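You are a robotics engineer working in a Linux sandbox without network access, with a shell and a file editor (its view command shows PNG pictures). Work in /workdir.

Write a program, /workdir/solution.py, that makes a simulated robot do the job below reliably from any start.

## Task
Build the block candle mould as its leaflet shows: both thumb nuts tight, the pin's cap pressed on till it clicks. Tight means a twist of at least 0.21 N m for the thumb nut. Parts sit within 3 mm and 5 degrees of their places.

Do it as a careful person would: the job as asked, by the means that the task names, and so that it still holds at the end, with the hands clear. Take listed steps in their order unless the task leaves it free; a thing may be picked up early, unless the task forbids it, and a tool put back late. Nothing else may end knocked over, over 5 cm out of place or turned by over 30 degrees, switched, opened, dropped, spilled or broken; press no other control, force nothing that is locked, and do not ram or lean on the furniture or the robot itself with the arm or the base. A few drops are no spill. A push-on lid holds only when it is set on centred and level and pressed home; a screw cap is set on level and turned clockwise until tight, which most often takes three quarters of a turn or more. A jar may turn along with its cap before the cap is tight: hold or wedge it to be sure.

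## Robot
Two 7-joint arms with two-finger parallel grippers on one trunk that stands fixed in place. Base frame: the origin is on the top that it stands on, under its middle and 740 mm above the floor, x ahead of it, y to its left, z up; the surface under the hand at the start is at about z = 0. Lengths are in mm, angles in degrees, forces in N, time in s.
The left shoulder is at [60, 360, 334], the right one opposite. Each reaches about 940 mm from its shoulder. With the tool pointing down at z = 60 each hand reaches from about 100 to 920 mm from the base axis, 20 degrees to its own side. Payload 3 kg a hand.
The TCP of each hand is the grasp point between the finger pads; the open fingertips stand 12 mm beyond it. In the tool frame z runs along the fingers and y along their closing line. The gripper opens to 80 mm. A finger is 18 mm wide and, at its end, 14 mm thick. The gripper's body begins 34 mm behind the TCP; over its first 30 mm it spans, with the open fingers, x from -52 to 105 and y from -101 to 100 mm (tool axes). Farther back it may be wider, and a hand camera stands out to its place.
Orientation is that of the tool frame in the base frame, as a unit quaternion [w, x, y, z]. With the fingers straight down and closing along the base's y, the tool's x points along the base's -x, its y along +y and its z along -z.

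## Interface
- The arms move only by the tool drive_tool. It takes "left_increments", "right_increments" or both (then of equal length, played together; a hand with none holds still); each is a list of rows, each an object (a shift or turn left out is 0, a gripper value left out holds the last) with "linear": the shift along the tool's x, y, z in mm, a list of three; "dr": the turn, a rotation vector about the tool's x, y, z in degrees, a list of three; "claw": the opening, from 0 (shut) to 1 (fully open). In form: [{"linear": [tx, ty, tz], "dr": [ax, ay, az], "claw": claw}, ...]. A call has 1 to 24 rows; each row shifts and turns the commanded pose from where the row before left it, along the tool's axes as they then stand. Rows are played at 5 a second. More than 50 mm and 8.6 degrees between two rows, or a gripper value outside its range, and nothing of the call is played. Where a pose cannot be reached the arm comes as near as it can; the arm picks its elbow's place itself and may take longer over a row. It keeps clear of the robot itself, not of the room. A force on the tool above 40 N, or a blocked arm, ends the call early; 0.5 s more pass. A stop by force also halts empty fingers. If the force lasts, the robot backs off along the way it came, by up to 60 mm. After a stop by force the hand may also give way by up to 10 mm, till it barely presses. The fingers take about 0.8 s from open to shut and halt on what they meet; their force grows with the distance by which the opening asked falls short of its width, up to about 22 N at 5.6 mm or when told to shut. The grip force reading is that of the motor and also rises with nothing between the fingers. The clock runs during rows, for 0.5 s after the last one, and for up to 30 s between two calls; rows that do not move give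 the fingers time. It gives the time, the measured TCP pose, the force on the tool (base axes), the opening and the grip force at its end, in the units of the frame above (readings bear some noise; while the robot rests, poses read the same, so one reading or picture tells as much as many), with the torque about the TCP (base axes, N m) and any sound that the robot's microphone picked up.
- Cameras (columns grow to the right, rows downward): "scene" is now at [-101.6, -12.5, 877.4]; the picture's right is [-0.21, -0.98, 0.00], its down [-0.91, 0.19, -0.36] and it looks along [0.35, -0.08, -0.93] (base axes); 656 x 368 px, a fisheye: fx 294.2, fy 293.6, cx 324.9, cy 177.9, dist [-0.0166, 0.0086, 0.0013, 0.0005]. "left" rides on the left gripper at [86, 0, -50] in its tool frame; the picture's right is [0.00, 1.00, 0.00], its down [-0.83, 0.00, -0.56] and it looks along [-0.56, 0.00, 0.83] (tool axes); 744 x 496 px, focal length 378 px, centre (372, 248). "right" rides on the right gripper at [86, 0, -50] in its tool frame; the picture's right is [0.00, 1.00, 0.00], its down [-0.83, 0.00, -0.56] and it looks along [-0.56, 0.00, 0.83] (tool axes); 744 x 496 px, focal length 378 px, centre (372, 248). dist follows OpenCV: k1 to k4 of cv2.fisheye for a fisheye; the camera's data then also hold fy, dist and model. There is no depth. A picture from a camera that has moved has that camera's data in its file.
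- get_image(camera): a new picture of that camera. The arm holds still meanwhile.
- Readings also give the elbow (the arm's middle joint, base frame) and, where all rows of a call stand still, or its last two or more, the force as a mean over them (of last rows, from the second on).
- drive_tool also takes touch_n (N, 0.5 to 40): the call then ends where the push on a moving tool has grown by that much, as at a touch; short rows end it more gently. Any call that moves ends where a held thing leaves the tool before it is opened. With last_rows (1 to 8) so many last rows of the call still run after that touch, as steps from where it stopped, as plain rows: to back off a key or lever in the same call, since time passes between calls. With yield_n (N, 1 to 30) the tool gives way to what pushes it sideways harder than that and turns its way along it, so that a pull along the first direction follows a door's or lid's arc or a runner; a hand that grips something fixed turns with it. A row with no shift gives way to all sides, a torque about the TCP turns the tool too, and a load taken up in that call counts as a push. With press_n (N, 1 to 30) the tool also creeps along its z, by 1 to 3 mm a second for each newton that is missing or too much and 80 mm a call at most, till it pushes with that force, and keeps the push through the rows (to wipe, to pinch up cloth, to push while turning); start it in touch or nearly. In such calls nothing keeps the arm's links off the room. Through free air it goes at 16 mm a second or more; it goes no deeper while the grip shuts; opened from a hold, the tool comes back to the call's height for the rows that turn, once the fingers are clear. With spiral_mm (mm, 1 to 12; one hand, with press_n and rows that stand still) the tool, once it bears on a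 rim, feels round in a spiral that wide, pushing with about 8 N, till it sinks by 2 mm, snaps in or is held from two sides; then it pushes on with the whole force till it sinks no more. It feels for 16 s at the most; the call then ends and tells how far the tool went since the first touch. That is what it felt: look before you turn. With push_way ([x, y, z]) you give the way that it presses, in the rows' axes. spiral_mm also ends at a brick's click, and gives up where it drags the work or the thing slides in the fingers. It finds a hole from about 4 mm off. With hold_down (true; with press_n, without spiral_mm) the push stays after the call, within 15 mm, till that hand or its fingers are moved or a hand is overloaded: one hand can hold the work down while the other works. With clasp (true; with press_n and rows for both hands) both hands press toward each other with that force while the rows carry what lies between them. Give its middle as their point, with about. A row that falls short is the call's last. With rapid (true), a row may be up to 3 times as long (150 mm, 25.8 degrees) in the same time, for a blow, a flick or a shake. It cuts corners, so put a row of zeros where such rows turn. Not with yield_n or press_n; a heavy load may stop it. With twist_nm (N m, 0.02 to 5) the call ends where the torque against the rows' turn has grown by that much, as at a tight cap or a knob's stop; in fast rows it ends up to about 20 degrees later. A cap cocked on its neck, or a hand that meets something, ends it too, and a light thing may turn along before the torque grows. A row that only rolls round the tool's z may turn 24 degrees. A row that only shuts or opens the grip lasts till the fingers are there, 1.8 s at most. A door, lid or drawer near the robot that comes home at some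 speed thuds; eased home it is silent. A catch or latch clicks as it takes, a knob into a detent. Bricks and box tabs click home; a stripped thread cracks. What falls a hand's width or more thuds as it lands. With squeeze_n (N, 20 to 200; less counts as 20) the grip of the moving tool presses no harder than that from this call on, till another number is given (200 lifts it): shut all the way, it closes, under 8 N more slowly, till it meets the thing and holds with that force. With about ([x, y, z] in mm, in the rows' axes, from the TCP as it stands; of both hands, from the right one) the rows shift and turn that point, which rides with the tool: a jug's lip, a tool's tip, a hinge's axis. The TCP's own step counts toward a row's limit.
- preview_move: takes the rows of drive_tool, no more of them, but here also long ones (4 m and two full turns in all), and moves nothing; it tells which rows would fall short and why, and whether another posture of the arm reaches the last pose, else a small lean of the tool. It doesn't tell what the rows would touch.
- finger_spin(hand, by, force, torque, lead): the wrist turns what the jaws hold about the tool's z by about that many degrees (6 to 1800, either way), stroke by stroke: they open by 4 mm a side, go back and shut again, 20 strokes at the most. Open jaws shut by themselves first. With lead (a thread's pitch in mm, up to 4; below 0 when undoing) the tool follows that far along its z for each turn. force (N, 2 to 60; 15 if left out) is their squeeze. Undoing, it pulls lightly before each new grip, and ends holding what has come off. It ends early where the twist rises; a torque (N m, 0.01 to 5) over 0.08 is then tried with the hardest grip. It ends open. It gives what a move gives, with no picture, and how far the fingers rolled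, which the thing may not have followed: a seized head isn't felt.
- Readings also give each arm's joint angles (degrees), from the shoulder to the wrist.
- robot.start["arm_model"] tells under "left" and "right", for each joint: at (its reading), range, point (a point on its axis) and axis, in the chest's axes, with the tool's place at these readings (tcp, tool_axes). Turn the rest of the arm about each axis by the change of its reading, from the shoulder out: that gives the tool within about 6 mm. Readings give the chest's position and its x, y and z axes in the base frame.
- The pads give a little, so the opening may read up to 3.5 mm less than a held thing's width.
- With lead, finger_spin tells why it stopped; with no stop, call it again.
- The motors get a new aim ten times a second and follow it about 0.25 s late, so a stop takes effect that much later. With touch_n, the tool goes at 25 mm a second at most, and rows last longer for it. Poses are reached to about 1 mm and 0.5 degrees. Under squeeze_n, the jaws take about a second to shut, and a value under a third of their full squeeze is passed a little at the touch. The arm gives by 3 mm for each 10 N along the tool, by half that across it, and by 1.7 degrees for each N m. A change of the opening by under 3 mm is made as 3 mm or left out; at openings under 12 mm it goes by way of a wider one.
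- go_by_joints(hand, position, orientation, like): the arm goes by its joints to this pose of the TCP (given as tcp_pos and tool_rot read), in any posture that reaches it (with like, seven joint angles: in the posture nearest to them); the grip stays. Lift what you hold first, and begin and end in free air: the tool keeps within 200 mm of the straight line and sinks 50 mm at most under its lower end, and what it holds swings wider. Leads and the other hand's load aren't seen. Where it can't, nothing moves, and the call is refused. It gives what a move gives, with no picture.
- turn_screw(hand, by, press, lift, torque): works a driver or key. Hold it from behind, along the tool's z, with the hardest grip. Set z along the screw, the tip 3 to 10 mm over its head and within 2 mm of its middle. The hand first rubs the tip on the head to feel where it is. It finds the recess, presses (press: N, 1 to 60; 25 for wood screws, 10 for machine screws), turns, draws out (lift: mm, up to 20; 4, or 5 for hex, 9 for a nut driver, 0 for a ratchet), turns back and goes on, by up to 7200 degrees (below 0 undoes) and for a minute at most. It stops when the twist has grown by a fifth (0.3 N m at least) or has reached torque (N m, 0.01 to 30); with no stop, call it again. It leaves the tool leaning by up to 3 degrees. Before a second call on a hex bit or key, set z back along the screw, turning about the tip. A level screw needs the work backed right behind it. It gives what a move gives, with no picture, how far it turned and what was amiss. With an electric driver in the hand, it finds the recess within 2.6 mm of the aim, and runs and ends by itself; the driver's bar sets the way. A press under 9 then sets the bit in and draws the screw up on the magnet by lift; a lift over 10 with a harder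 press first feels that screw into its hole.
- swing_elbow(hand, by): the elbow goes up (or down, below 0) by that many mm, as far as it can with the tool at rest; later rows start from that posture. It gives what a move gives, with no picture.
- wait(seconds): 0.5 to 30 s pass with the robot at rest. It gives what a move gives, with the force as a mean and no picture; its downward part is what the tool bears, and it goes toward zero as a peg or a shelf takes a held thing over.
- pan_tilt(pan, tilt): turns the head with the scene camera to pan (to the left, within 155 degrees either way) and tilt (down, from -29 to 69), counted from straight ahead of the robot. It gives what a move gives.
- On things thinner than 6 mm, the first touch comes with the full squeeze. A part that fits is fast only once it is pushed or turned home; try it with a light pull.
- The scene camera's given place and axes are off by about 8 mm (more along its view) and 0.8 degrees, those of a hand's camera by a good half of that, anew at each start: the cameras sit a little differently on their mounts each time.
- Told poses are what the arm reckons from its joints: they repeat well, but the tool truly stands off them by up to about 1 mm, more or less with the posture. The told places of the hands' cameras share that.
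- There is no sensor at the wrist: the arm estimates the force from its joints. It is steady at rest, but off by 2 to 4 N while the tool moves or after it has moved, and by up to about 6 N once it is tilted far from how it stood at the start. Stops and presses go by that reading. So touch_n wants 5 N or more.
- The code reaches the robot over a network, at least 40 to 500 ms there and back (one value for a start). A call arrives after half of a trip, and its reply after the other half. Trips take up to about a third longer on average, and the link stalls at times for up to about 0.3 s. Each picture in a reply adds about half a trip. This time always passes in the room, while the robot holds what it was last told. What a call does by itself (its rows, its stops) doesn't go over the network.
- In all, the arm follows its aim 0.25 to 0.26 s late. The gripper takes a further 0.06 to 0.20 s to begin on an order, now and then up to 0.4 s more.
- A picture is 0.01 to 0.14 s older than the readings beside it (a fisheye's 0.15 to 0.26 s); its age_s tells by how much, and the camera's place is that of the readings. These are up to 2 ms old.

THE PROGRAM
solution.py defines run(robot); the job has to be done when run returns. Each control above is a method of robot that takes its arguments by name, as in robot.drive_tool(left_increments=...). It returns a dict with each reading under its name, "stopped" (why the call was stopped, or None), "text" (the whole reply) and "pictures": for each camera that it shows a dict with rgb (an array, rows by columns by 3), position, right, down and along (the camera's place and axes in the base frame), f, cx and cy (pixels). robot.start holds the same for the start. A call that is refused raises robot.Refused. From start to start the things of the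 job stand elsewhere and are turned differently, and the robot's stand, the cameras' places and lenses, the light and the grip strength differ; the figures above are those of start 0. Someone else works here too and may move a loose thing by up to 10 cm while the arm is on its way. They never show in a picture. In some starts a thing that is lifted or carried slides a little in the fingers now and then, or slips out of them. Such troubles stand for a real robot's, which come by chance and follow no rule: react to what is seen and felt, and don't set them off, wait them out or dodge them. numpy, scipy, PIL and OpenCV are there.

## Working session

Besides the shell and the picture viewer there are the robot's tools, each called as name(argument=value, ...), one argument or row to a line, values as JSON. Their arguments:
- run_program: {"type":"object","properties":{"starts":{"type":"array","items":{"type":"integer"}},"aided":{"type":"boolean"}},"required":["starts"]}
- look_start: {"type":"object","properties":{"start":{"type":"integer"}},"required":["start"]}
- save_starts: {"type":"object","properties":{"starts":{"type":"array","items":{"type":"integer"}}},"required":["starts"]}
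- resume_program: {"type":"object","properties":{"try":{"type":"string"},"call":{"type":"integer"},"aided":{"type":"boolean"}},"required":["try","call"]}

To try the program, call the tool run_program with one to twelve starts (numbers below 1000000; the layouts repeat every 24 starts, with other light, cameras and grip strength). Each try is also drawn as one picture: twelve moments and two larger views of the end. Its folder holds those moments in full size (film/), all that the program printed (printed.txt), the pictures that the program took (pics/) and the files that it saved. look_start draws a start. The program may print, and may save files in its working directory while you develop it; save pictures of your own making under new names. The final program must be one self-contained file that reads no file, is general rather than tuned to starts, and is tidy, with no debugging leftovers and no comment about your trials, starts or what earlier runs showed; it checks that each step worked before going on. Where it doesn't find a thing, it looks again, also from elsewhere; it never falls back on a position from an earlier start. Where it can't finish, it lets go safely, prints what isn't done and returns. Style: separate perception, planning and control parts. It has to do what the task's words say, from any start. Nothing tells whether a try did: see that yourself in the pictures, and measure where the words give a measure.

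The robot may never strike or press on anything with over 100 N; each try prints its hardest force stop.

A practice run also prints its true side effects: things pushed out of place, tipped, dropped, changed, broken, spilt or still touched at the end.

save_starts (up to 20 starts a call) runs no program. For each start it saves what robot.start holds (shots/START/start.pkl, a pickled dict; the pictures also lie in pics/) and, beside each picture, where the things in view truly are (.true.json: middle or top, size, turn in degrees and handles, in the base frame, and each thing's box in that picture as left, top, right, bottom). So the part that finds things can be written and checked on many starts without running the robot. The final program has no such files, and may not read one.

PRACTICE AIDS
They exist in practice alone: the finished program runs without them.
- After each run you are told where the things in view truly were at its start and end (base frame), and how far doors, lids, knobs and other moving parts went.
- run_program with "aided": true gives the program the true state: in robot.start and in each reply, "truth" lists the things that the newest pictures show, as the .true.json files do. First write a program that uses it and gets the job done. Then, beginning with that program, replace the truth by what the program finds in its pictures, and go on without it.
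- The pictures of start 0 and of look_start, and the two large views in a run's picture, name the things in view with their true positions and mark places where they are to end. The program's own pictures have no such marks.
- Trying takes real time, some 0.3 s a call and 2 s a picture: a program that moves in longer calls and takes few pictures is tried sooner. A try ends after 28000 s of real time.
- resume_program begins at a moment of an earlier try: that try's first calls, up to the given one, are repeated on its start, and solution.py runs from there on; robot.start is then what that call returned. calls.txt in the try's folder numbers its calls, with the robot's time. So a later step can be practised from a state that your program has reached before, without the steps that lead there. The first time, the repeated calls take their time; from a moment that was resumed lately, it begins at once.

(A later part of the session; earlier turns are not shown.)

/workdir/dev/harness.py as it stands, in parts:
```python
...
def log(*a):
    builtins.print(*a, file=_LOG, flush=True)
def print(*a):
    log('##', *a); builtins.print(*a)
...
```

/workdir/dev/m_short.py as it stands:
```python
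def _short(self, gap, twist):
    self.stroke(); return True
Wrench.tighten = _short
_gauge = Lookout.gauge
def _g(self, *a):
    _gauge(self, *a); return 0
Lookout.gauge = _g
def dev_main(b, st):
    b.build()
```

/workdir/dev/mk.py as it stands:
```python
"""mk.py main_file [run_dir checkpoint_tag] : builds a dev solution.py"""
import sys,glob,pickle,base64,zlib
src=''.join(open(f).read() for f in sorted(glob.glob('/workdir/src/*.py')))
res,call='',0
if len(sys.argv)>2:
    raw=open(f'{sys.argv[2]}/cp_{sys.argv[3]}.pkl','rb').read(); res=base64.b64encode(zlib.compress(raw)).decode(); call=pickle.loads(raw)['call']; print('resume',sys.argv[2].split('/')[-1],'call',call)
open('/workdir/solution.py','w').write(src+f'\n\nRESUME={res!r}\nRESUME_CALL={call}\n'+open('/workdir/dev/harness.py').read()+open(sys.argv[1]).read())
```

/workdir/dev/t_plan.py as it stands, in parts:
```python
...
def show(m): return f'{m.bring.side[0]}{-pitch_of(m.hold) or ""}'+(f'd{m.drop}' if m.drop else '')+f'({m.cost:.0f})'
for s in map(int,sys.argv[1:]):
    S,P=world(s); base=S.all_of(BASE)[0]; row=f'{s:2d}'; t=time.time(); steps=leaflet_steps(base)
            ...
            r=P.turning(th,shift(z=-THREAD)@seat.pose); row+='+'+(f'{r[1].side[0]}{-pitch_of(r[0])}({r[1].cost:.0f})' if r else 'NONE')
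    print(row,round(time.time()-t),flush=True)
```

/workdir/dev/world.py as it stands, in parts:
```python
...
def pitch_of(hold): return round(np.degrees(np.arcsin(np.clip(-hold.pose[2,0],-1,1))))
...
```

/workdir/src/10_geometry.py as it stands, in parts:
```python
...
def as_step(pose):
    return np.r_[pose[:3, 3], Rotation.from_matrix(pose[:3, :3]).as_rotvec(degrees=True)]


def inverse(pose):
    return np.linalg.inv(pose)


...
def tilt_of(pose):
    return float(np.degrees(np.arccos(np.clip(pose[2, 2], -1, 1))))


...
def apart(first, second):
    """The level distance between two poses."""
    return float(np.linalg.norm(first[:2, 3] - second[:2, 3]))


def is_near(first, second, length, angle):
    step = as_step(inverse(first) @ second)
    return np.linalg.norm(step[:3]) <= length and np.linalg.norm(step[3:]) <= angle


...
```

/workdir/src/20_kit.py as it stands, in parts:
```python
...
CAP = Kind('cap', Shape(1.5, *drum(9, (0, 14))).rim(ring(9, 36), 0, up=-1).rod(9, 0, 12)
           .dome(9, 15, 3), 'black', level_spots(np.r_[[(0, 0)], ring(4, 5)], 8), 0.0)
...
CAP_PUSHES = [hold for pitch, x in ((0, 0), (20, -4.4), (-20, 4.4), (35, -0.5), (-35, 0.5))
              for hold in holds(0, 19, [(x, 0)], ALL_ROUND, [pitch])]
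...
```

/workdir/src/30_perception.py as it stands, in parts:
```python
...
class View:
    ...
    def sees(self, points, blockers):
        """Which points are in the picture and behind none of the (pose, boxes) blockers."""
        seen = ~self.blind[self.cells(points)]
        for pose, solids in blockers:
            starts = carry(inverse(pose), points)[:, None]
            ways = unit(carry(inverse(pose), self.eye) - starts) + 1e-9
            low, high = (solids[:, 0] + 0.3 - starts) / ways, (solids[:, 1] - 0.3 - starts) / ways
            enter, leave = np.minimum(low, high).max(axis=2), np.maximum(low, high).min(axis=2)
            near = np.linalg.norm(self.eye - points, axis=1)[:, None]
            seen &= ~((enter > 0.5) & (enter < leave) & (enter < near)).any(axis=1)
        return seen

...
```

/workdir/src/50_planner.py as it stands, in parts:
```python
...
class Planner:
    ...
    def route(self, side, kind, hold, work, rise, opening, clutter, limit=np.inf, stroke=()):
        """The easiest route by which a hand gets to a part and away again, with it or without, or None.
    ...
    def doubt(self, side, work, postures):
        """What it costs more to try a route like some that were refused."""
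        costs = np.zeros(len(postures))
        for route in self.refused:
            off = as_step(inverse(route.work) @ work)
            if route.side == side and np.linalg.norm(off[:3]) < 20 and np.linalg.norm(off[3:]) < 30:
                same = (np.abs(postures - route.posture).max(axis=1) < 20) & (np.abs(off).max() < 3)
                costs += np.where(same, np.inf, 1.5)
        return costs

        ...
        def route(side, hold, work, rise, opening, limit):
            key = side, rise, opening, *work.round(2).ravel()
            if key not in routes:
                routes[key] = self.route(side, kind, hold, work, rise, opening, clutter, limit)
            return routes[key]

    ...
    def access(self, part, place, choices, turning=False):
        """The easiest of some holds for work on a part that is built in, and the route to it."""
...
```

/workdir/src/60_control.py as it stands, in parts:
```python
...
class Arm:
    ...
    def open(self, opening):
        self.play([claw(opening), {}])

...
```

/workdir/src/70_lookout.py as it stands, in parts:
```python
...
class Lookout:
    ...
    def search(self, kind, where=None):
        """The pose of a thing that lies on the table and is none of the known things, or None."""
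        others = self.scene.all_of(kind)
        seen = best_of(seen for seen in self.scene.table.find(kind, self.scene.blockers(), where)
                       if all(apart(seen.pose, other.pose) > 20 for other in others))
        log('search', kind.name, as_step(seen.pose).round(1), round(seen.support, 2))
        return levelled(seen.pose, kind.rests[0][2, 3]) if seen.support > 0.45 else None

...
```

View /workdir/tmp/m.png

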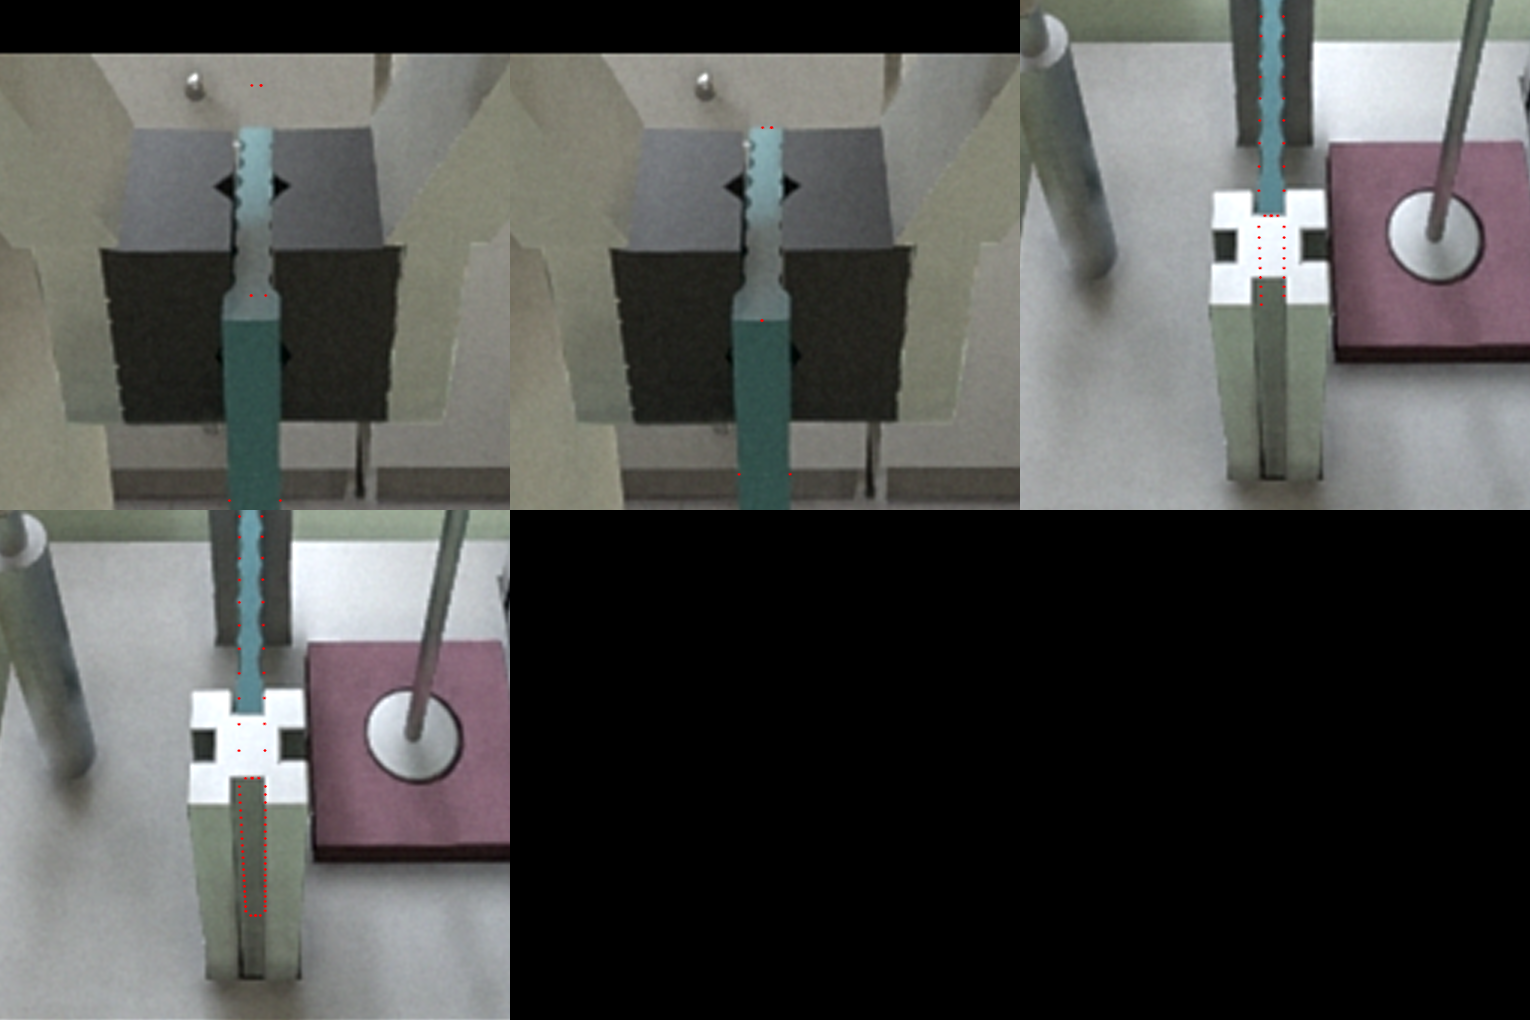

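```bash
cd /workdir; grep -E "fall short" -B3 runs/033_start24/log.txt | grep -E "preview|go_by" | sed -E 's/ +/ /g; s/ z \[[^]]*\]//; s/ F \[[^]]*\]//; s/ M \[[^]]*\]//' | cut -c1-260 | head -30; grep -E "MOVE nut left" -A8 runs/033_start24/log.txt | tail -12 | sed -E 's/ +/ /g; s/ z \[[^]]*\]//; s/ F \[[^]]*\]//; s/ M \[[^]]*\]//' | cut -c1-160; grep -E "no free way" -B6 runs/033_start25/log.txt | sed -E 's/ +/ /g' | cut -c1-200
```

```text
689 1616s go_by l 0 p [ 65.8 -83.6 330.3] w 26.7 [ 87 -18 2 138 1 60 -142] 
691 preview_move left hand would fall short: row 2, 3, 4, 5 (row 2: the arm would meet the robot's body; short by 50.0 mm and 0.0 degrees; another posture of the arm reaches the last pose)
692 1622s go_by l 0 p [ 66.1 -83.7 330.2] w 26.7 [ 85 -18 4 138 2 60 -98] 
694 preview_move left hand would fall short: row 2, 3, 4, 5 (row 2: the arm would meet the robot's body; short by 50.0 mm and 0.0 degrees; another posture of the arm reaches the last pose)
695 1630s go_by l 0 p [ 66.2 -83.9 330.5] w 26.7 [ 85 -18 4 138 2 60 15] 
697 preview_move left hand would fall short: row 2, 3, 4, 5 (row 2: the arm would meet the robot's body; short by 49.0 mm and 0.0 degrees; another posture of the arm reaches the last pose)
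698 1637s go_by l 0 p [222.4 -69.6 441.2] w 26.7 [ 70 -29 0 137 -4 53 62] 
699 1639s go_by l 0 p [ 65.7 -84. 329.4] w 26.7 [ 85 -18 4 138 1 60 105] 
701 preview_move left hand would fall short: row 1, 2, 3, 4, 5 (row 1: the arm would meet the robot's body; short by 20.0 mm and 0.0 degrees; another posture of the arm reaches the last pose)
702 1649s go_by l 0 p [ 84.6 -143.7 379.2] w 26.7 [ 82 -17 5 134 2 48 -68] 
703 1653s go_by l 0 p [ 66.1 -83.7 330. ] w 26.7 [ 89 -18 0 138 0 60 -186] 
705 preview_move left hand would fall short: row 2, 3, 4, 5 (row 2: the arm would meet the robot's body; short by 50.0 mm and 0.0 degrees; another posture of the arm reaches the last pose)
706 1662s go_by l 0 p [ 66.7 -128.8 330.2] w 26.7 [ 85 -17 4 142 2 40 -31] 
708 preview_move left hand would fall short: row 2, 3, 4, 5 (row 2: the arm would meet the robot's body; short by 39.0 mm and 14.0 degrees; another posture of the arm reaches the last pose)
709 1671s go_by l 0 p [ 66.4 -83.7 329.7] w 26.7 [ 65 -19 23 138 8 60 -148] 
711 preview_move left hand would fall short: row 2, 3, 4, 5 (row 2: the arm would meet the robot's body; short by 50.0 mm and 0.0 degrees; another posture of the arm reaches the last pose)
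712 1677s go_by l 0 p [ 65.4 -83.5 329.7] w 26.7 [ 63 -19 25 138 9 60 -104] 
714 preview_move left hand would fall short: row 2, 3, 4, 5 (row 2: the arm would meet the robot's body; short by 50.0 mm and 0.0 degrees; another posture of the arm reaches the last pose)
715 1687s go_by l 0 p [ 66.6 -83.8 330. ] w 26.7 [109 -19 -19 138 -7 60 22] 
717 preview_move left hand would fall short: row 2, 3, 4, 5 (row 2: the arm would meet the robot's body; short by 49.0 mm and 0.0 degrees; another posture of the arm reaches the last pose)
718 1694s go_by l 0 p [224.9 -69.9 439. ] w 26.7 [ 86 -30 -14 137 -10 53 55] 
719 1697s go_by l 0 p [ 65.7 -83.4 330.1] w 26.7 [ 90 -18 -1 138 0 60 84] 
721 preview_move left hand would fall short: row 2, 3, 4, 5 (row 2: the arm would meet the robot's body; short by 50.0 mm and 0.0 degrees; another posture of the arm reaches the last pose)
722 1706s go_by l 0 p [247.9 -9.9 343.2] w 26.7 [ 61 -22 0 140 6 64 -78] 
723 1710s go_by l 0 p [ 66.1 -84. 329.6] w 26.7 [ 65 -19 23 138 8 60 -193] 
725 preview_move left hand would fall short: row 2, 3, 4, 5 (row 2: the arm would meet the robot's body; short by 50.0 mm and 0.0 degrees; another posture of the arm reaches the last pose)
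747 1766s go_by l 0 p [ 97. -135.4 327.4] w 35.5 [ 51 -12 32 132 10 56 -39] 
748 1768s go_by l 0 p [ 66.3 -128.3 330.2] w 35.5 [ 87 -17 2 142 1 40 -30] 
750 preview_move left hand would fall short: row 2, 3, 4, 5, 6, 7, 8, 9 (row 2: the arm would meet the robot's body; short by 40.0 mm and 15.0 degrees; another posture of the arm reaches the last pose)
752 1786s go_by l 0 p [ 65.6 -83.4 330.4] w 35.5 [ 89 -18 0 138 0 60 -97] 
724 1711s drive l 1 p [ 66.1 -83.8 329.6] w 26.7 
725 preview_move left hand would fall short: row 2, 3, 4, 5 (row 2: the arm would meet the robot's body; short by 50.0 mm and 0.0 degrees; another posture of th
## Trouble: the left arm would fall short on its way down.
MOVE nut left at [ 0. 0. 15.] lean 0 drop 0 cost 4.9 to [ 66.62 -128.78 131.43] base
726 1718s go_by l 0 p [ 145.8 -174.4 414. ] w 26.7 [ 66 -5 8 114 23 70 -97] 
727 1720s go_by l 0 p [ 104.6 -142.1 329.9] w 26.7 [ 76 -3 4 122 14 69 -44] 
728 1722s drive l 1 p [ 104.5 -142.2 329.9] w 26.7 
729 preview_move every row is in reach
730 image left
 track 432 nut [730] d [-0.08 0.6 -0.17 -0. 0.01 0. ] z 315.2 sup 0.96 49
 track 433 base [730] d [ 0.44 0.06 -0.75 -0. 0. -0.02] z -0.7 sup 0.87 154
731 1727s drive l 12 p [ 104.6 -141. 208.8] w 26.7 [ 76 6 6 130 16 53 -47] 
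search cap [ 224.5 -551. 0. -0. 0. -0. ] 1.0
leaflet [509. 189. -0.] -90 0.74
leaflet [ 540. -558. 0.] -87 0.72
=== checkpoint survey call 37
MOVE pad right at [-15. 0. 20.39] lean 30 drop 0 cost 3.9 to [ 382.18 -413.79 17. ] base
38 94s drive r 2 p [ 376.2 -429. 330.3] z [0.32 0.39] F [-0.2 -0.3 0.2] M [-0.16 0.09 0.09] w 62.0 
## Trouble: there is no free way for the right arm.
```

```bash
cd /workdir; cat > dev/sub.py <<'E'
def sub(f,a,b):
    import glob
    f=glob.glob(f'/workdir/src/{f}*')[0]
    s=open(f).read(); assert s.count(a)==1,(f,a,s.count(a)); open(f,'w').write(s.replace(a,b))
E
python3 - <<'E'
exec(open('/workdir/dev/sub.py').read())
sub('30',"seen &= ~((enter > 0.5) & (enter < leave) & (enter < near)).any(axis=1)","seen &= ~((leave > 1.5) & (enter < leave) & (enter < near)).any(axis=1)")
sub('50',"""            off = as_step(inverse(route.work) @ work)
            if route.side == side and np.linalg.norm(off[:3]) < 20 and np.linalg.norm(off[3:]) < 30:
                same = (np.abs(postures - route.posture).max(axis=1) < 20) & (np.abs(off).max() < 3)
                costs += np.where(same, np.inf, 1.5)
""","""            if route.side == side and apart(route.work, work) < 20 and tilt_of(inverse(route.work) @ work) < 10:
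                same = (np.abs(postures - route.posture).max(axis=1) < 20) & is_near(route.work, work, 3, 3)
                costs += np.where(same, np.inf, 1.2)
""")
E
cat > dev/sum.sh <<'E'
#!/bin/bash
# sum.sh run_prefix : one line per move, only with anything unusual
for d in /workdir/runs/$1*; do echo "== $(basename $d)"; python3 - $d/log.txt <<'P'
import sys,re
out=[];cur=None
for l in open(sys.argv[1]):
    l=re.sub(r' +',' ',l.rstrip()).replace('[ ','[').replace(' ]',']')
    if l.startswith('MOVE '):
        m=re.match(r'MOVE (.*) (left|right) at .* lean (\d+) drop (\d+) cost ([\d.]+) to .* (\w+)$',l)
        out.append(f"{m[1][:4]}:{m[2][0]}{m[3] if m[3]!='0' else ''}{'d'+m[4] if m[4]!='0' else ''}({float(m[5]):.0f}){'' if m[6]=='base' else '>'+m[6]}")
    elif l.startswith(' probe'):
        if float(l.split()[-1])>1.3: out.append('p'+l.split()[-1])
    elif l.startswith(' down'):
        if abs(float(l.split()[-1]))>1.5: out.append('dn'+l.split()[-1])
    elif l.startswith((' sits',' SLID',' SPIRAL',' MOVED')):
        v=[float(x) for x in re.search(r'\[(.*)\]',l)[1].split()]
        if max(map(abs,v))>1.5 or 'SPIRAL' in l: out.append(l.split('[')[0].strip()+str([round(x,1) for x in v]).replace(',',''))
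    elif l.startswith('## Trouble') and 'fall short' in l: out.append('REF')
    elif l.startswith(('##','cpu')): out.append('{'+l[:110].replace('## ','')+'}')
    elif l.startswith('ACCESS'): out.append('A:'+l[7]+''.join(l.split()[2:3]))
print(' '.join(out))
P
done
E
chmod +x dev/sum.sh
sed -i 's/r=P.turning(th,shift(z=-THREAD)@seat.pose); row+=.*/row+="+"+acc(P,th,shift(z=-THREAD)@seat.pose,NUT.holds,True)/' dev/t_plan.py
python3 - <<'E'
s=open('/workdir/dev/t_plan.py').read()
s=s.replace("for s in map","""def acc(P,*a):
    try: r=P.access(*a); return f'{r[1].side[0]}{-pitch_of(r[0])}({r[1].cost:.0f})'
    except Trouble: return 'NONE'
for s in map""").replace("    print(row","        if seat.kind is CAP: row+='+'+acc(P,th,seat.pose,CAP_PUSHES)\n    print(row")
open('/workdir/dev/t_plan.py','w').write(s)
E
cat dev/world.py; python3 dev/mk.py dev/m_short.py; (OMP_NUM_THREADS=1 nohup python3 dev/t_plan.py 4 6 9 11 14 15 16 17 18 19 21 23 > tmp/plan.txt 2>&1 &)
```

```text
exec(open('/workdir/dev/env.py').read())
LL=pickle.load(open('/workdir/dev/layouts.pkl','rb'))
def world(s):
    L=LL[s]; S=Scene(); st=pickle.load(open(f'/workdir/shots/{s}/start.pkl','rb'))
    M={h:ArmModel(st['arm_model'][h],np.array(st['chest position'])) for h in('left','right')}
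    for n,k in {'mould base':BASE,'top frame':FRAME,'centring bar':BAR,'mould pad':PAD,'thumb nut':NUT,'pin cap':CAP}.items():
        for e in L[n]: S.things.append(Thing(k,upright(*e[:2],0,e[3])@k.rests[0]))
    for e in L['mould leaflet']+L.get('puzzle leaflet',[(L['mould leaflet'][0][0],L['mould leaflet'][0][1]+560,0,-90)]): S.things.append(Thing(LEAFLET,upright(*e[:2],0,e[3])@shift(y=-96)@LEAFLET.rests[0]))
    P=np.array(L['corner post']); rack=Thing(RACK,upright(*P[:,:2].mean(0),0,P[0,3])@shift(26.5,-78.5)); S.things.append(rack)
    for i,sl in enumerate(rack_slots(rack)):
        if i<5 or i in(5,7,10,12): S.things.append(Thing(sl.kind,sl.place,rack))
    S.table=Table([mkview(pickle.load(open(rundir(s)+f'/{o}.pkl','rb'))[0]) for o in('o1','o2')])
    return S,Planner(S,M)
def pitch_of(hold): return round(np.degrees(np.arcsin(np.clip(-hold.pose[2,0],-1,1))))
KINDS = {k.name: k for k in (BASE, RACK, REST, LEAFLET, PAD, PIN, POST, FLUTED_WALL, SMOOTH_WALL, FRAME, BAR, NUT, CAP)}
def fromcp(d,tag):
    st=pickle.load(open(glob.glob(f'/workdir/runs/{d}*')[0]+f'/cp_{tag}.pkl','rb')); S=Scene(); s0=st['start']
    S.things=[Thing(KINDS[n],p) for n,p,_ in st['things']]
    for t,(_,_,on) in zip(S.things,st['things']): t.on=None if on is None else S.things[on]
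    S.table=Table.__new__(Table); S.table._room=st['room'].astype(float)
    return S,Planner(S,{h:ArmModel(s0['arm_model'][h],np.array(s0['chest position'])) for h in('left','right')})
```

run_program(
  starts=[26,31,32,34,36,37,44,46],
  aided=true,
)

```text
start 26: the program ran to its end; ended at 337 s after 163 calls; force stops 0; side effects: none; picture: runs/034_start26/film.png
truly, at the start (base frame, mm): mould base middle [385.0, -112.0, 69.0], turned 91.0 degrees; mould pad middle [167.0, -217.0, 7.0], turned -82.0 degrees; corner post middle [456.0, 151.0, 55.0], turned -85.0 degrees; corner post middle [460.0, 102.0, 55.0], turned -85.0 degrees; corner post middle [406.0, 147.0, 55.0], turned -85.0 degrees; corner post middle [410.0, 98.0, 55.0], turned -85.0 degrees; fluted mould wall middle [359.0, 119.0, 48.0], turned -85.0 degrees; fluted mould wall middle [321.0, 116.0, 48.0], turned -85.0 degrees; smooth mould wall middle [283.0, 113.0, 48.0], turned -85.0 degrees; smooth mould wall middle [245.0, 110.0, 48.0], turned -85.0 degrees; top frame middle [393.0, -332.0, 17.0], turned -80.0 degrees; centring bar middle [306.0, -347.0, 16.0], turned -80.0 degrees; thumb nut middle [156.0, -146.0, 7.0], turned -146.0 degrees; thumb nut middle [284.0, -118.0, 7.0], turned -96.0 degrees; light switch rocker middle [785.0, -250.0, 453.0], turned to 7.0 degrees (shut -7.0, open 7.0); mould leaflet middle [628.0, -55.0, 133.0], turned -92.0 degrees
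truly, at the end (base frame, mm): mould base middle [385.0, -112.0, 69.0], turned 91.0 degrees; mould pad middle [167.0, -217.0, 7.0], turned -82.0 degrees; corner post middle [456.0, 151.0, 55.0], turned -85.0 degrees; corner post middle [460.0, 102.0, 55.0], turned -85.0 degrees; corner post middle [406.0, 147.0, 55.0], turned -85.0 degrees; corner post middle [410.0, 98.0, 55.0], turned -85.0 degrees; fluted mould wall middle [359.0, 119.0, 48.0], turned -85.0 degrees; fluted mould wall middle [321.0, 116.0, 48.0], turned -85.0 degrees; smooth mould wall middle [283.0, 113.0, 48.0], turned -85.0 degrees; smooth mould wall middle [245.0, 110.0, 48.0], turned -85.0 degrees; top frame middle [393.0, -332.0, 17.0], turned -80.0 degrees; centring bar middle [306.0, -347.0, 16.0], turned -80.0 degrees; thumb nut middle [156.0, -146.0, 7.0], turned -146.0 degrees; thumb nut middle [284.0, -118.0, 7.0], turned -96.0 degrees; pin cap middle [231.0, -212.0, 8.0], turned -79.0 degrees; parts block middle [357.0, 92.0, 9.0], turned -85.0 degrees
truly, parts that move: light switch rocker turns from -7 (shut) to 7 (open) degrees: 7 at the start, 7 to 7 on the way, 7 at the end
Trouble: the right hand fell short of its aim.
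Trouble: the right hand fell short of its aim.
Trouble: the right hand fell short of its aim.
Trouble: the right hand fell short of its aim.
Trouble: the right hand fell short of its aim.
Trouble: the right hand fell short of its aim.
Trouble: the right hand fell short of its aim.
  ~~~~~~~~~~^^^^^^^^^^^
  File "solution.py", line 1826, in fetch
    self.come_down(arm, move.fetch, thing)
    ~~~~~~~~~~~~~~^^^^^^^^^^^^^^^^^^^^^^^^
  File "solution.py", line 1819, in come_down
    arm.glide(aim)
    ~~~~~~~~~^^^^^
  File "solution.py", line 1360, in glide
    raise Trouble(f'the {self.side} hand fell short of its aim')
<run_path>.Trouble: the right hand fell short of its aim

start 31: the program ran to its end; ended at 1744 s after 749 calls; force stops 0; side effects: bm bar is still touched; picture: runs/034_start31/film.png
truly, at the start (base frame, mm): mould base middle [260.0, -130.0, 69.0], turned 27.0 degrees; mould pad middle [181.0, -280.0, 7.0], turned -99.0 degrees; corner post middle [319.0, 122.0, 55.0], turned -99.0 degrees; corner post middle [311.0, 72.0, 55.0], turned -99.0 degrees; corner post middle [270.0, 130.0, 55.0], turned -99.0 degrees; corner post middle [262.0, 80.0, 55.0], turned -99.0 degrees; fluted mould wall middle [216.0, 113.0, 48.0], turned -99.0 degrees; fluted mould wall middle [179.0, 120.0, 48.0], turned -99.0 degrees; smooth mould wall middle [142.0, 126.0, 48.0], turned -99.0 degrees; smooth mould wall middle [104.0, 132.0, 48.0], turned -99.0 degrees; top frame middle [372.0, -338.0, 17.0], turned -91.0 degrees; centring bar middle [284.0, -337.0, 16.0], turned -91.0 degrees; thumb nut middle [236.0, -363.0, 7.0], turned -170.0 degrees; light switch rocker middle [735.0, -250.0, 453.0], turned to 7.0 degrees (shut -7.0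, open 7.0); mould leaflet middle [584.0, -124.0, 133.0], turned -87.0 degrees; white interlocking candle middle [355.0, 248.0, 17.0], turned -85.0 degrees
truly, at the end (base frame, mm): mould base middle [260.0, -130.0, 69.0], turned 27.0 degrees; corner post middle [308.0, -146.0, 57.0], turned 116.0 degrees; corner post middle [244.0, -178.0, 57.0], turned -153.0 degrees; corner post middle [276.0, -82.0, 57.0], turned -154.0 degrees; corner post middle [212.0, -114.0, 57.0], turned -153.0 degrees; fluted mould wall middle [227.0, -146.0, 64.0], turned -63.0 degrees; fluted mould wall middle [292.0, -114.0, 64.0], turned 117.0 degrees; smooth mould wall middle [277.0, -162.0, 64.0], turned 27.0 degrees; smooth mould wall middle [244.0, -98.0, 64.0], turned 27.0 degrees; top frame middle [259.0, -130.0, 112.0], turned 27.0 degrees; centring bar middle [260.0, -129.0, 148.0], turned -152.0 degrees; thumb nut middle [236.0, -363.0, 7.0], turned -170.0 degrees; frame rest middle [346.0, -337.0, 6.0], turned -91.0 degrees; parts block middle [209.0, 88.0, 9.0], turned -99.0 degrees; mould leaflet middle [584.0, -124.0, 133.0], turned -87.0 degrees; teal interlocking candle middle [270.0, 253.0, 17.0], turned -177.0 degrees
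truly, parts that move: light switch rocker turns from -7 (shut) to 7 (open) degrees: 7 at the start, 7 to 7 on the way, 7 at the end
Trouble: the right arm would fall short on its way down.
Trouble: the left arm would fall short on its way down.
Trouble: the bar stopped 25 mm above its place.
Trouble: the bar stopped 25 mm above its place.
Trouble: the bar stopped 29 mm above its place.
Trouble: the bar stopped 25 mm above its place.
Trouble: the bar stopped 25 mm above its place.
Trouble: the bar stopped 27 mm above its place.
turn action(*arguments)
  File "solution.py", line 1782, in advance
    self.carry_out(move)
    ~~~~~~~~~~~~~~^^^^^^
  File "solution.py", line 1794, in carry_out
    self.fit_in(arm, move)
    ~~~~~~~~~~~^^^^^^^^^^^
  File "solution.py", line 1871, in fit_in
    raise Trouble(f'the {seat.kind.name} stopped {left:.0f} mm above its place')
<run_path>.Trouble: the bar stopped 27 mm above its place

start 32: the program ran to its end; ended at 728 s after 400 calls; force stops 0; side effects: bm post1 is still touched; picture: runs/034_start32/film.png
truly, at the start (base frame, mm): mould base middle [279.0, -117.0, 69.0], turned -89.0 degrees; mould pad middle [111.0, -124.0, 7.0], turned 29.0 degrees; corner post middle [331.0, 136.0, 55.0], turned -101.0 degrees; corner post middle [322.0, 87.0, 55.0], turned -101.0 degrees; corner post middle [282.0, 145.0, 55.0], turned -101.0 degrees; corner post middle [273.0, 96.0, 55.0], turned -101.0 degrees; fluted mould wall middle [228.0, 130.0, 48.0], turned -101.0 degrees; fluted mould wall middle [191.0, 137.0, 48.0], turned -101.0 degrees; smooth mould wall middle [153.0, 144.0, 48.0], turned -101.0 degrees; smooth mould wall middle [116.0, 151.0, 48.0], turned -101.0 degrees; top frame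 middle [369.0, -345.0, 17.0], turned -97.0 degrees; centring bar middle [281.0, -335.0, 16.0], turned -97.0 degrees; thumb nut middle [397.0, -75.0, 7.0], turned -115.0 degrees; thumb nut middle [158.0, -198.0, 7.0], turned 145.0 degrees; pin cap middle [415.0, -166.0, 8.0], turned -178.0 degrees; light switch rocker middle [735.0, -250.0, 453.0], turned to 7.0 degrees (shut -7.0, open 7.0)
truly, at the end (base frame, mm): mould base middle [279.0, -117.0, 69.0], turned -89.0 degrees; mould pad middle [279.0, -117.0, 24.0], turned 1.0 degrees; wick pin middle [279.0, -118.0, 85.0], turned -58.0 degrees; corner post middle [242.0, -156.0, 128.0], turned -179.0 degrees; corner post middle [242.0, -82.0, 57.0], turned 2.0 degrees; corner post middle [314.0, -80.0, 57.0], turned 2.0 degrees; corner post middle [316.0, -152.0, 57.0], turned 91.0 degrees; fluted mould wall middle [228.0, 130.0, 48.0], turned -101.0 degrees; fluted mould wall middle [191.0, 137.0, 48.0], turned -101.0 degrees; smooth mould wall middle [153.0, 144.0, 48.0], turned -101.0 degrees; smooth mould wall middle [116.0, 151.0, 48.0], turned -101.0 degrees; top frame middle [369.0, -345.0, 17.0], turned -97.0 degrees; centring bar middle [281.0, -335.0, 16.0], turned -97.0 degrees; thumb nut middle [158.0, -198.0, 7.0], turned 145.0 degrees; frame rest middle [343.0, -342.0, 6.0], turned -97.0 degrees; parts block middle [220.0, 105.0, 9.0], turned -101.0 degrees
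truly, parts that move: light switch rocker turns from -7 (shut) to 7 (open) degrees: 7 at the start, 7 to 7 on the way, 7 at the end
Trouble: the rack is not seen where it should be.
Trouble: the post is not seen where it should be.
Trouble: the base is not seen where it should be.
Trouble: the base is not seen where it should be.
Trouble: the base is not seen where it should be.
Trouble: the base is not seen where it should be.
Trouble: the base is not seen where it should be.
~~~~~^^^^^^^^^^^
  File "solution.py", line 1850, in hover
    self.lookout.confirm(views, seat.on, *(guide.part for guide in seat.guides))
    ~~~~~~~~~~~~~~~~~~~~^^^^^^^^^^^^^^^^^^^^^^^^^^^^^^^^^^^^^^^^^^^^^^^^^^^^^^^^
  File "solution.py", line 1651, in confirm
    raise Trouble(f'the {thing.kind.name} is not seen where it should be')
<run_path>.Trouble: the base is not seen where it should be

start 34: the program ran to its end; ended at 751 s after 388 calls; force stops 0; side effects: none; picture: runs/034_start34/film.png
truly, at the start (base frame, mm): mould base middle [364.0, -397.0, 69.0], turned -143.0 degrees; mould pad middle [178.0, -341.0, 7.0], turned -86.0 degrees; wick pin middle [430.0, -246.0, 64.0], turned 91.0 degrees; corner post middle [453.0, -144.0, 55.0], turned -89.0 degrees; corner post middle [454.0, -194.0, 55.0], turned -89.0 degrees; corner post middle [403.0, -145.0, 55.0], turned -89.0 degrees; corner post middle [404.0, -194.0, 55.0], turned -89.0 degrees; fluted mould wall middle [354.0, -170.0, 48.0], turned -89.0 degrees; fluted mould wall middle [316.0, -171.0, 48.0], turned -89.0 degrees; smooth mould wall middle [278.0, -171.0, 48.0], turned -89.0 degrees; smooth mould wall middle [240.0, -172.0, 48.0], turned -89.0 degrees; top frame middle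 [301.0, -641.0, 17.0], turned -90.0 degrees; thumb nut middle [450.0, -581.0, 7.0], turned -155.0 degrees; mould leaflet middle [636.0, -467.0, 133.0], turned -89.0 degrees; frame rest middle [275.0, -641.0, 6.0], turned -90.0 degrees; white interlocking candle middle [405.0, -52.0, 17.0], turned -85.0 degrees
truly, at the end (base frame, mm): mould base middle [364.0, -397.0, 69.0], turned -143.0 degrees; mould pad middle [364.0, -398.0, 24.0], turned -144.0 degrees; wick pin middle [364.0, -398.0, 85.0], turned -121.0 degrees; corner post middle [357.0, -447.0, 57.0], turned 127.0 degrees; corner post middle [415.0, -405.0, 57.0], turned 36.0 degrees; corner post middle [371.0, -347.0, 57.0], turned -54.0 degrees; corner post middle [420.0, -151.0, 27.0], turned -69.0 degrees; fluted mould wall middle [354.0, -170.0, 48.0], turned -89.0 degrees; fluted mould wall middle [315.0, -171.0, 48.0], turned -89.0 degrees; smooth mould wall middle [277.0, -171.0, 48.0], turned -89.0 degrees; smooth mould wall middle [239.0, -172.0, 48.0], turned -89.0 degrees; top frame middle [301.0, -641.0, 17.0], turned -90.0 degrees; centring bar middle [213.0, -641.0, 16.0], turned -90.0 degrees; thumb nut middle [450.0, -581.0, 7.0], turned -155.0 degrees; thumb nut middle [73.0, -658.0, 7.0], turned -83.0 degrees; pin cap middle [133.0, -564.0, 8.0], turned -159.0 degrees
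truly, parts that move: light switch rocker turns from -7 (shut) to 7 (open) degrees: 7 at the start, 7 to 7 on the way, 7 at the end
Trouble: the left hand was stopped: stopped in row 4 (left hand): the held thing left the tool; the commanded pose is now the measured one.
The post is no longer in the fingers.
Trouble: the left hand was stopped: stopped in row 4 (left hand): the held thing left the tool; the commanded pose is now the measured one.
The post is no longer in the fingers.
Trouble: the post is not seen where it should be.
Trouble: the post is not seen where it should be.
Trouble: the post is not seen where it should be.
Trouble: the post is not seen where it should be.
Trouble: the post is not seen where it should be.
, in fetch
    self.come_down(arm, move.fetch, thing)
    ~~~~~~~~~~~~~~^^^^^^^^^^^^^^^^^^^^^^^^
  File "solution.py", line 1812, in come_down
    self.lookout.confirm(views, thing)
    ~~~~~~~~~~~~~~~~~~~~^^^^^^^^^^^^^^
  File "solution.py", line 1651, in confirm
    raise Trouble(f'the {thing.kind.name} is not seen where it should be')
<run_path>.Trouble: the post is not seen where it should be

start 36: the program ran to its end; ended at 1221 s after 506 calls; force stops 0; side effects: none; picture: runs/034_start36/film.png
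truly, at the start (base frame, mm): mould base middle [387.0, -308.0, 69.0], turned 99.0 degrees; wick pin middle [338.0, -134.0, 64.0], turned 89.0 degrees; corner post middle [364.0, -33.0, 55.0], turned -91.0 degrees; corner post middle [364.0, -83.0, 55.0], turned -91.0 degrees; corner post middle [314.0, -32.0, 55.0], turned -91.0 degrees; corner post middle [314.0, -82.0, 55.0], turned -91.0 degrees; fluted mould wall middle [264.0, -56.0, 48.0], turned -91.0 degrees; fluted mould wall middle [226.0, -56.0, 48.0], turned -91.0 degrees; smooth mould wall middle [188.0, -55.0, 48.0], turned -91.0 degrees; smooth mould wall middle [150.0, -55.0, 48.0], turned -91.0 degrees; top frame middle [408.0, -535.0, 17.0], turned -102.0 degrees; centring bar middle [322.0, -517.0, 16.0], turned -102.0 degrees; thumb nut middle [207.0, -232.0, 7.0], turned 6.0 degrees; white interlocking candle middle [405.0, 48.0, 17.0], turned -85.0 degrees; brown interlocking candle middle [405.0, 140.0, 17.0], turned -96.0 degrees; frame rest middle [382.0, -530.0, 6.0], turned -102.0 degrees
truly, at the end (base frame, mm): mould base middle [387.0, -308.0, 69.0], turned 99.0 degrees; mould pad middle [388.0, -308.0, 24.0], turned 8.0 degrees; wick pin middle [387.0, -308.0, 85.0], turned -74.0 degrees; corner post middle [428.0, -338.0, 57.0], turned 98.0 degrees; corner post middle [347.0, -278.0, 57.0], turned -171.0 degrees; corner post middle [417.0, -267.0, 57.0], turned 9.0 degrees; corner post middle [357.0, -350.0, 57.0], turned 8.0 degrees; fluted mould wall middle [264.0, -56.0, 48.0], turned -91.0 degrees; fluted mould wall middle [382.0, -273.0, 64.0], turned 8.0 degrees; smooth mould wall middle [188.0, -55.0, 48.0], turned -91.0 degrees; smooth mould wall middle [150.0,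 -55.0, 48.0], turned -91.0 degrees; top frame middle [408.0, -535.0, 17.0], turned -102.0 degrees; centring bar middle [322.0, -517.0, 16.0], turned -102.0 degrees; thumb nut middle [207.0, -232.0, 7.0], turned 6.0 degrees; thumb nut middle [143.0, -565.0, 7.0], turned -28.0 degrees; pin cap middle [241.0, -553.0, 8.0], turned -19.0 degrees
truly, parts that move: light switch rocker turns from -7 (shut) to 7 (open) degrees: 7 at the start, 7 to 7 on the way, 7 at the end
Trouble: the left arm would fall short on its way down.
Trouble: the left arm would fall short on its way down.
Trouble: the left arm would fall short on its way down.
Trouble: the left arm would fall short on its way down.
Trouble: there is no free way for the left arm.
Trouble: there is no free way for the left arm.
Trouble: there is no free way for the left arm.
Trouble: the right arm would fall short on its way down.
Trouble: the right arm would fall short on its way down.
Trouble: the left arm would fall short on its way down.
Trouble: the right arm would fall short on its way down.
Trouble: the left arm would fall short on its way down.
Trouble: the right arm would fall short on its way down.
Trouble: the right arm would fall short on its way down.
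Trouble: the right arm would fall short on its way down.
Trouble: the right arm would fall short on its way down.
Trouble: there is no free way for the left arm.
Trouble: the right arm would fall short on its way down.
Trouble: neither arm has a way to take the fluted wall to its place.
Trouble: neither arm has a way to take the fluted wall to its place.
Trouble: neither arm has a way to take the fluted wall to its place.
Trouble: neither arm has a way to take the fluted wall to its place.
Trouble: neither arm has a way to take the fluted wall to its place.
Trouble: neither arm has a way to take the fluted wall to its place.
Trouble: neither arm has a way to take the fluted wall to its place.

  File "solution.py", line 1734, in build
    self.persist(self.advance, seat)
    ~~~~~~~~~~~~^^^^^^^^^^^^^^^^^^^^
  File "solution.py", line 1746, in persist
    return action(*arguments)
  File "solution.py", line 1781, in advance
    raise Trouble(f'neither arm has a way to take the {seat.kind.name} to its place')
<run_path>.Trouble: neither arm has a way to take the fluted wall to its place

start 37: the program ran to its end; ended at 1329 s after 771 calls; force stops 0; side effects: none; picture: runs/034_start37/film.png
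truly, at the start (base frame, mm): mould base middle [191.0, -74.0, 69.0], turned 15.0 degrees; mould pad middle [352.0, -73.0, 7.0], turned 59.0 degrees; wick pin middle [319.0, 120.0, 64.0], turned 106.0 degrees; corner post middle [316.0, 225.0, 55.0], turned -74.0 degrees; corner post middle [329.0, 176.0, 55.0], turned -74.0 degrees; corner post middle [268.0, 211.0, 55.0], turned -74.0 degrees; corner post middle [281.0, 163.0, 55.0], turned -74.0 degrees; fluted mould wall middle [226.0, 174.0, 48.0], turned -74.0 degrees; fluted mould wall middle [190.0, 164.0, 48.0], turned -74.0 degrees; smooth mould wall middle [153.0, 153.0, 48.0], turned -74.0 degrees; smooth mould wall middle [117.0, 143.0, 48.0], turned -74.0 degrees; top frame middle [357.0, -283.0, 17.0], turned -96.0 degrees; centring bar middle [270.0, -274.0, 16.0], turned -96.0 degrees; thumb nut middle [355.0, -150.0, 7.0], turned -19.0 degrees; thumb nut middle [202.0, -245.0, 7.0], turned 32.0 degrees; mould leaflet middle [565.0, -19.0, 133.0], turned -89.0 degrees
truly, at the end (base frame, mm): mould base middle [191.0, -74.0, 69.0], turned 15.0 degrees; mould pad middle [191.0, -75.0, 24.0], turned 106.0 degrees; wick pin middle [190.0, -75.0, 85.0], turned -59.0 degrees; corner post middle [147.0, -50.0, 57.0], turned 105.0 degrees; corner post middle [166.0, -118.0, 57.0], turned -75.0 degrees; corner post middle [216.0, -30.0, 57.0], turned 105.0 degrees; corner post middle [235.0, -100.0, 57.0], turned -75.0 degrees; fluted mould wall middle [156.0, -84.0, 64.0], turned 105.0 degrees; fluted mould wall middle [225.0, -65.0, 64.0], turned 105.0 degrees; smooth mould wall middle [201.0, -109.0, 64.0], turned 15.0 degrees; smooth mould wall middle [181.0, -40.0, 64.0], turned 15.0 degrees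; top frame middle [191.0, -74.0, 112.0], turned -165.0 degrees; centring bar middle [191.0, -74.0, 121.0], turned -164.0 degrees; thumb nut middle [116.0, -95.0, 138.0], turned -21.0 degrees; thumb nut middle [266.0, -54.0, 138.0], turned -91.0 degrees
truly, parts that move: light switch rocker turns from -7 (shut) to 7 (open) degrees: 7 at the start, 7 to 7 on the way, 7 at the end
Trouble: the left arm would fall short on its way down.
Trouble: the pad is not seen where it should be.
The pad is now 68 mm from where it was.
FINISHED

start 44: the program ran to its end; ended at 5189 s after 1600 calls; force stops 0; side effects: bm post4 is still touched; picture: runs/034_start44/film.png
truly, at the start (base frame, mm): mould base middle [308.0, -413.0, 69.0], turned -169.0 degrees; corner post middle [358.0, -123.0, 55.0], turned -86.0 degrees; corner post middle [362.0, -173.0, 55.0], turned -86.0 degrees; corner post middle [308.0, -127.0, 55.0], turned -86.0 degrees; corner post middle [312.0, -177.0, 55.0], turned -86.0 degrees; fluted mould wall middle [260.0, -155.0, 48.0], turned -86.0 degrees; fluted mould wall middle [222.0, -158.0, 48.0], turned -86.0 degrees; smooth mould wall middle [184.0, -161.0, 48.0], turned -86.0 degrees; smooth mould wall middle [146.0, -163.0, 48.0], turned -86.0 degrees; top frame middle [440.0, -628.0, 17.0], turned -88.0 degrees; centring bar middle [352.0, -631.0, 16.0], turned -88.0 degrees; thumb nut middle [472.0, -444.0, 7.0], turned -165.0 degrees; mould leaflet middle [631.0, -337.0, 133.0], turned -86.0 degrees; frame rest middle [414.0, -629.0, 6.0], turned -88.0 degrees; puzzle leaflet middle [604.0, 190.0, 133.0], turned -90.0 degrees; light switch rocker middle [785.0, -550.0, 453.0], turned to 7.0 degrees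 (shut -7.0, open 7.0)
truly, at the end (base frame, mm): mould base middle [308.0, -413.0, 69.0], turned -169.0 degrees; mould pad middle [307.0, -414.0, 24.0], turned 11.0 degrees; wick pin middle [307.0, -413.0, 85.0], turned 98.0 degrees; corner post middle [350.0, -441.0, 57.0], turned -79.0 degrees; corner post middle [280.0, -456.0, 57.0], turned -168.0 degrees; corner post middle [336.0, -371.0, 57.0], turned -79.0 degrees; corner post middle [308.0, 369.0, 500.0], turned -180.0 degrees; fluted mould wall middle [260.0, -156.0, 48.0], turned -86.0 degrees; fluted mould wall middle [222.0, -158.0, 48.0], turned -86.0 degrees; smooth mould wall middle [184.0, -161.0, 48.0], turned -86.0 degrees; smooth mould wall middle [146.0, -163.0, 48.0], turned -86.0 degrees; top frame middle [440.0, -628.0, 17.0], turned -88.0 degrees; centring bar middle [352.0, -631.0, 16.0], turned -88.0 degrees; thumb nut middle [74.0, -685.0, 7.0], turned -18.0 degrees; thumb nut middle [472.0, -444.0, 7.0], turned -165.0 degrees; pin cap middle [253.0, -536.0, 8.0], turned 122.0 degrees
truly, parts that move: light switch rocker turns from -7 (shut) to 7 (open) degrees: 7 at the start, 7 to 7 on the way, 7 at the end
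ould fall short on its way down.
Trouble: there is no free way for the left arm.
Trouble: there is no free way for the left arm.
Trouble: there is no free way for the left arm.
Trouble: there is no free way for the left arm.
Trouble: the left arm would fall short on its way down.
Trouble: there is no free way for the left arm.
Trouble: the left arm would fall short on its way down.
Trouble: the left arm would fall short on its way down.
Trouble: the left arm would fall short on its way down.
Trouble: there is no free way for the left arm.
Trouble: there is no free way for the left arm.
Trouble: there is no free way for the left arm.
Trouble: neither arm has a way to take the post to its place.
Trouble: there is no free way for the left arm.
Trouble: neither arm has a way to take the post to its place.
Trouble: there is no free way for the left arm.
Trouble: neither arm has a way to take the post to its place.
Trouble: neither arm has a way to take the post to its place.
Trouble: neither arm has a way to take the post to its place.
Trouble: the left arm would fall short on its way down.
Trouble: neither arm has a way to take the post to its place.
Trouble: the left arm would fall short on its way down.
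Trouble: the left arm would fall short on its way down.
Trouble: there is no free way for the left arm.
Trouble: there is no free way for the left arm.
Trouble: the left arm would fall short on its way down.
Trouble: there is no free way for the left arm.
Trouble: the left arm would fall short on its way down.
Trouble: the left arm would fall short on its way down.
Trouble: the left arm would fall short on its way down.
Trouble: there is no free way for the left arm.
Trouble: there is no free way for the left arm.
Trouble: there is no free way for the left arm.
Trouble: neither arm has a way to take the post to its place.
Trouble: neither arm has a way to take the post to its place.
Trouble: neither arm has a way to take the post to its place.
Trouble: neither arm has a way to take the post to its place.
Trouble: neither arm has a way to take the post to its place.
~~~~~^^
  File "solution.py", line 1734, in build
    self.persist(self.advance, seat)
    ~~~~~~~~~~~~^^^^^^^^^^^^^^^^^^^^
  File "solution.py", line 1746, in persist
    return action(*arguments)
  File "solution.py", line 1781, in advance
    raise Trouble(f'neither arm has a way to take the {seat.kind.name} to its place')
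<run_path>.Trouble: neither arm has a way to take the post to its place

start 46: the program ran to its end; ended at 1936 s after 799 calls; force stops 0; side effects: none; picture: runs/034_start46/film.png
truly, at the start (base frame, mm): mould base middle [178.0, -53.0, 69.0], turned 126.0 degrees; mould pad middle [369.0, 9.0, 7.0], turned 93.0 degrees; wick pin middle [421.0, 128.0, 64.0], turned 89.0 degrees; corner post middle [448.0, 230.0, 55.0], turned -91.0 degrees; corner post middle [447.0, 180.0, 55.0], turned -91.0 degrees; corner post middle [398.0, 231.0, 55.0], turned -91.0 degrees; corner post middle [397.0, 181.0, 55.0], turned -91.0 degrees; fluted mould wall middle [348.0, 207.0, 48.0], turned -91.0 degrees; fluted mould wall middle [310.0, 208.0, 48.0], turned -91.0 degrees; smooth mould wall middle [272.0, 208.0, 48.0], turned -91.0 degrees; smooth mould wall middle [234.0, 209.0, 48.0], turned -91.0 degrees; top frame middle [421.0, -280.0, 17.0], turned -90.0 degrees; centring bar middle [333.0, -280.0, 16.0], turned -90.0 degrees; thumb nut middle [216.0, -362.0, 7.0], turned 165.0 degrees; thumb nut middle [235.0, -201.0, 7.0], turned 177.0 degrees; frame rest middle [395.0, -280.0, 6.0], turned -90.0 degrees
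truly, at the end (base frame, mm): mould base middle [178.0, -53.0, 69.0], turned 126.0 degrees; mould pad middle [178.0, -54.0, 24.0], turned 36.0 degrees; wick pin middle [179.0, -54.0, 85.0], turned -62.0 degrees; corner post middle [186.0, -3.0, 57.0], turned -54.0 degrees; corner post middle [228.0, -61.0, 57.0], turned 36.0 degrees; corner post middle [170.0, -104.0, 57.0], turned 126.0 degrees; corner post middle [128.0, -46.0, 57.0], turned 36.0 degrees; fluted mould wall middle [156.0, -25.0, 64.0], turned -144.0 degrees; smooth mould wall middle [207.0, -32.0, 64.0], turned -53.0 degrees; smooth mould wall middle [149.0, -75.0, 64.0], turned 127.0 degrees; top frame middle [178.0, -54.0, 112.0], turned -54.0 degrees; centring bar middle [178.0, -53.0, 121.0], turned 126.0 degrees; thumb nut middle [132.0, 10.0, 138.0], turned 42.0 degrees; thumb nut middle [224.0, -116.0, 138.0], turned -69.0 degrees; pin cap middle [367.0, -141.0, 8.0], turned 111.0 degrees; light switch rocker middle [785.0, -200.0, 453.0], turned to 7.0 degrees (shut -7.0, open 7.0)
truly, parts that move: light switch rocker turns from -7 (shut) to 7 (open) degrees: 7 at the start, 7 to 7 on the way, 7 at the end
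Trouble: the right hand was stopped: stopped in row 3 (right hand): the held thing left the tool; the commanded pose is now the measured one.
The post is no longer in the fingers.
Trouble: the smooth wall stopped 64 mm above its place.
Trouble: the smooth wall stopped 73 mm above its place.
Trouble: the right arm would fall short on its way down.
Trouble: neither arm has a way to take the cap to its place.
Trouble: neither arm has a way to take the cap to its place.
Trouble: neither arm has a way to take the cap to its place.
Trouble: neither arm has a way to take the cap to its place.
Trouble: neither arm has a way to take the cap to its place.
Trouble: neither arm has a way to take the cap to its place.
Trouble: neither arm has a way to take the cap to its place.
~~~~~~^^
  File "solution.py", line 1734, in build
    self.persist(self.advance, seat)
    ~~~~~~~~~~~~^^^^^^^^^^^^^^^^^^^^
  File "solution.py", line 1746, in persist
    return action(*arguments)
  File "solution.py", line 1781, in advance
    raise Trouble(f'neither arm has a way to take the {seat.kind.name} to its place')
<run_path>.Trouble: neither arm has a way to take the cap to its place
```

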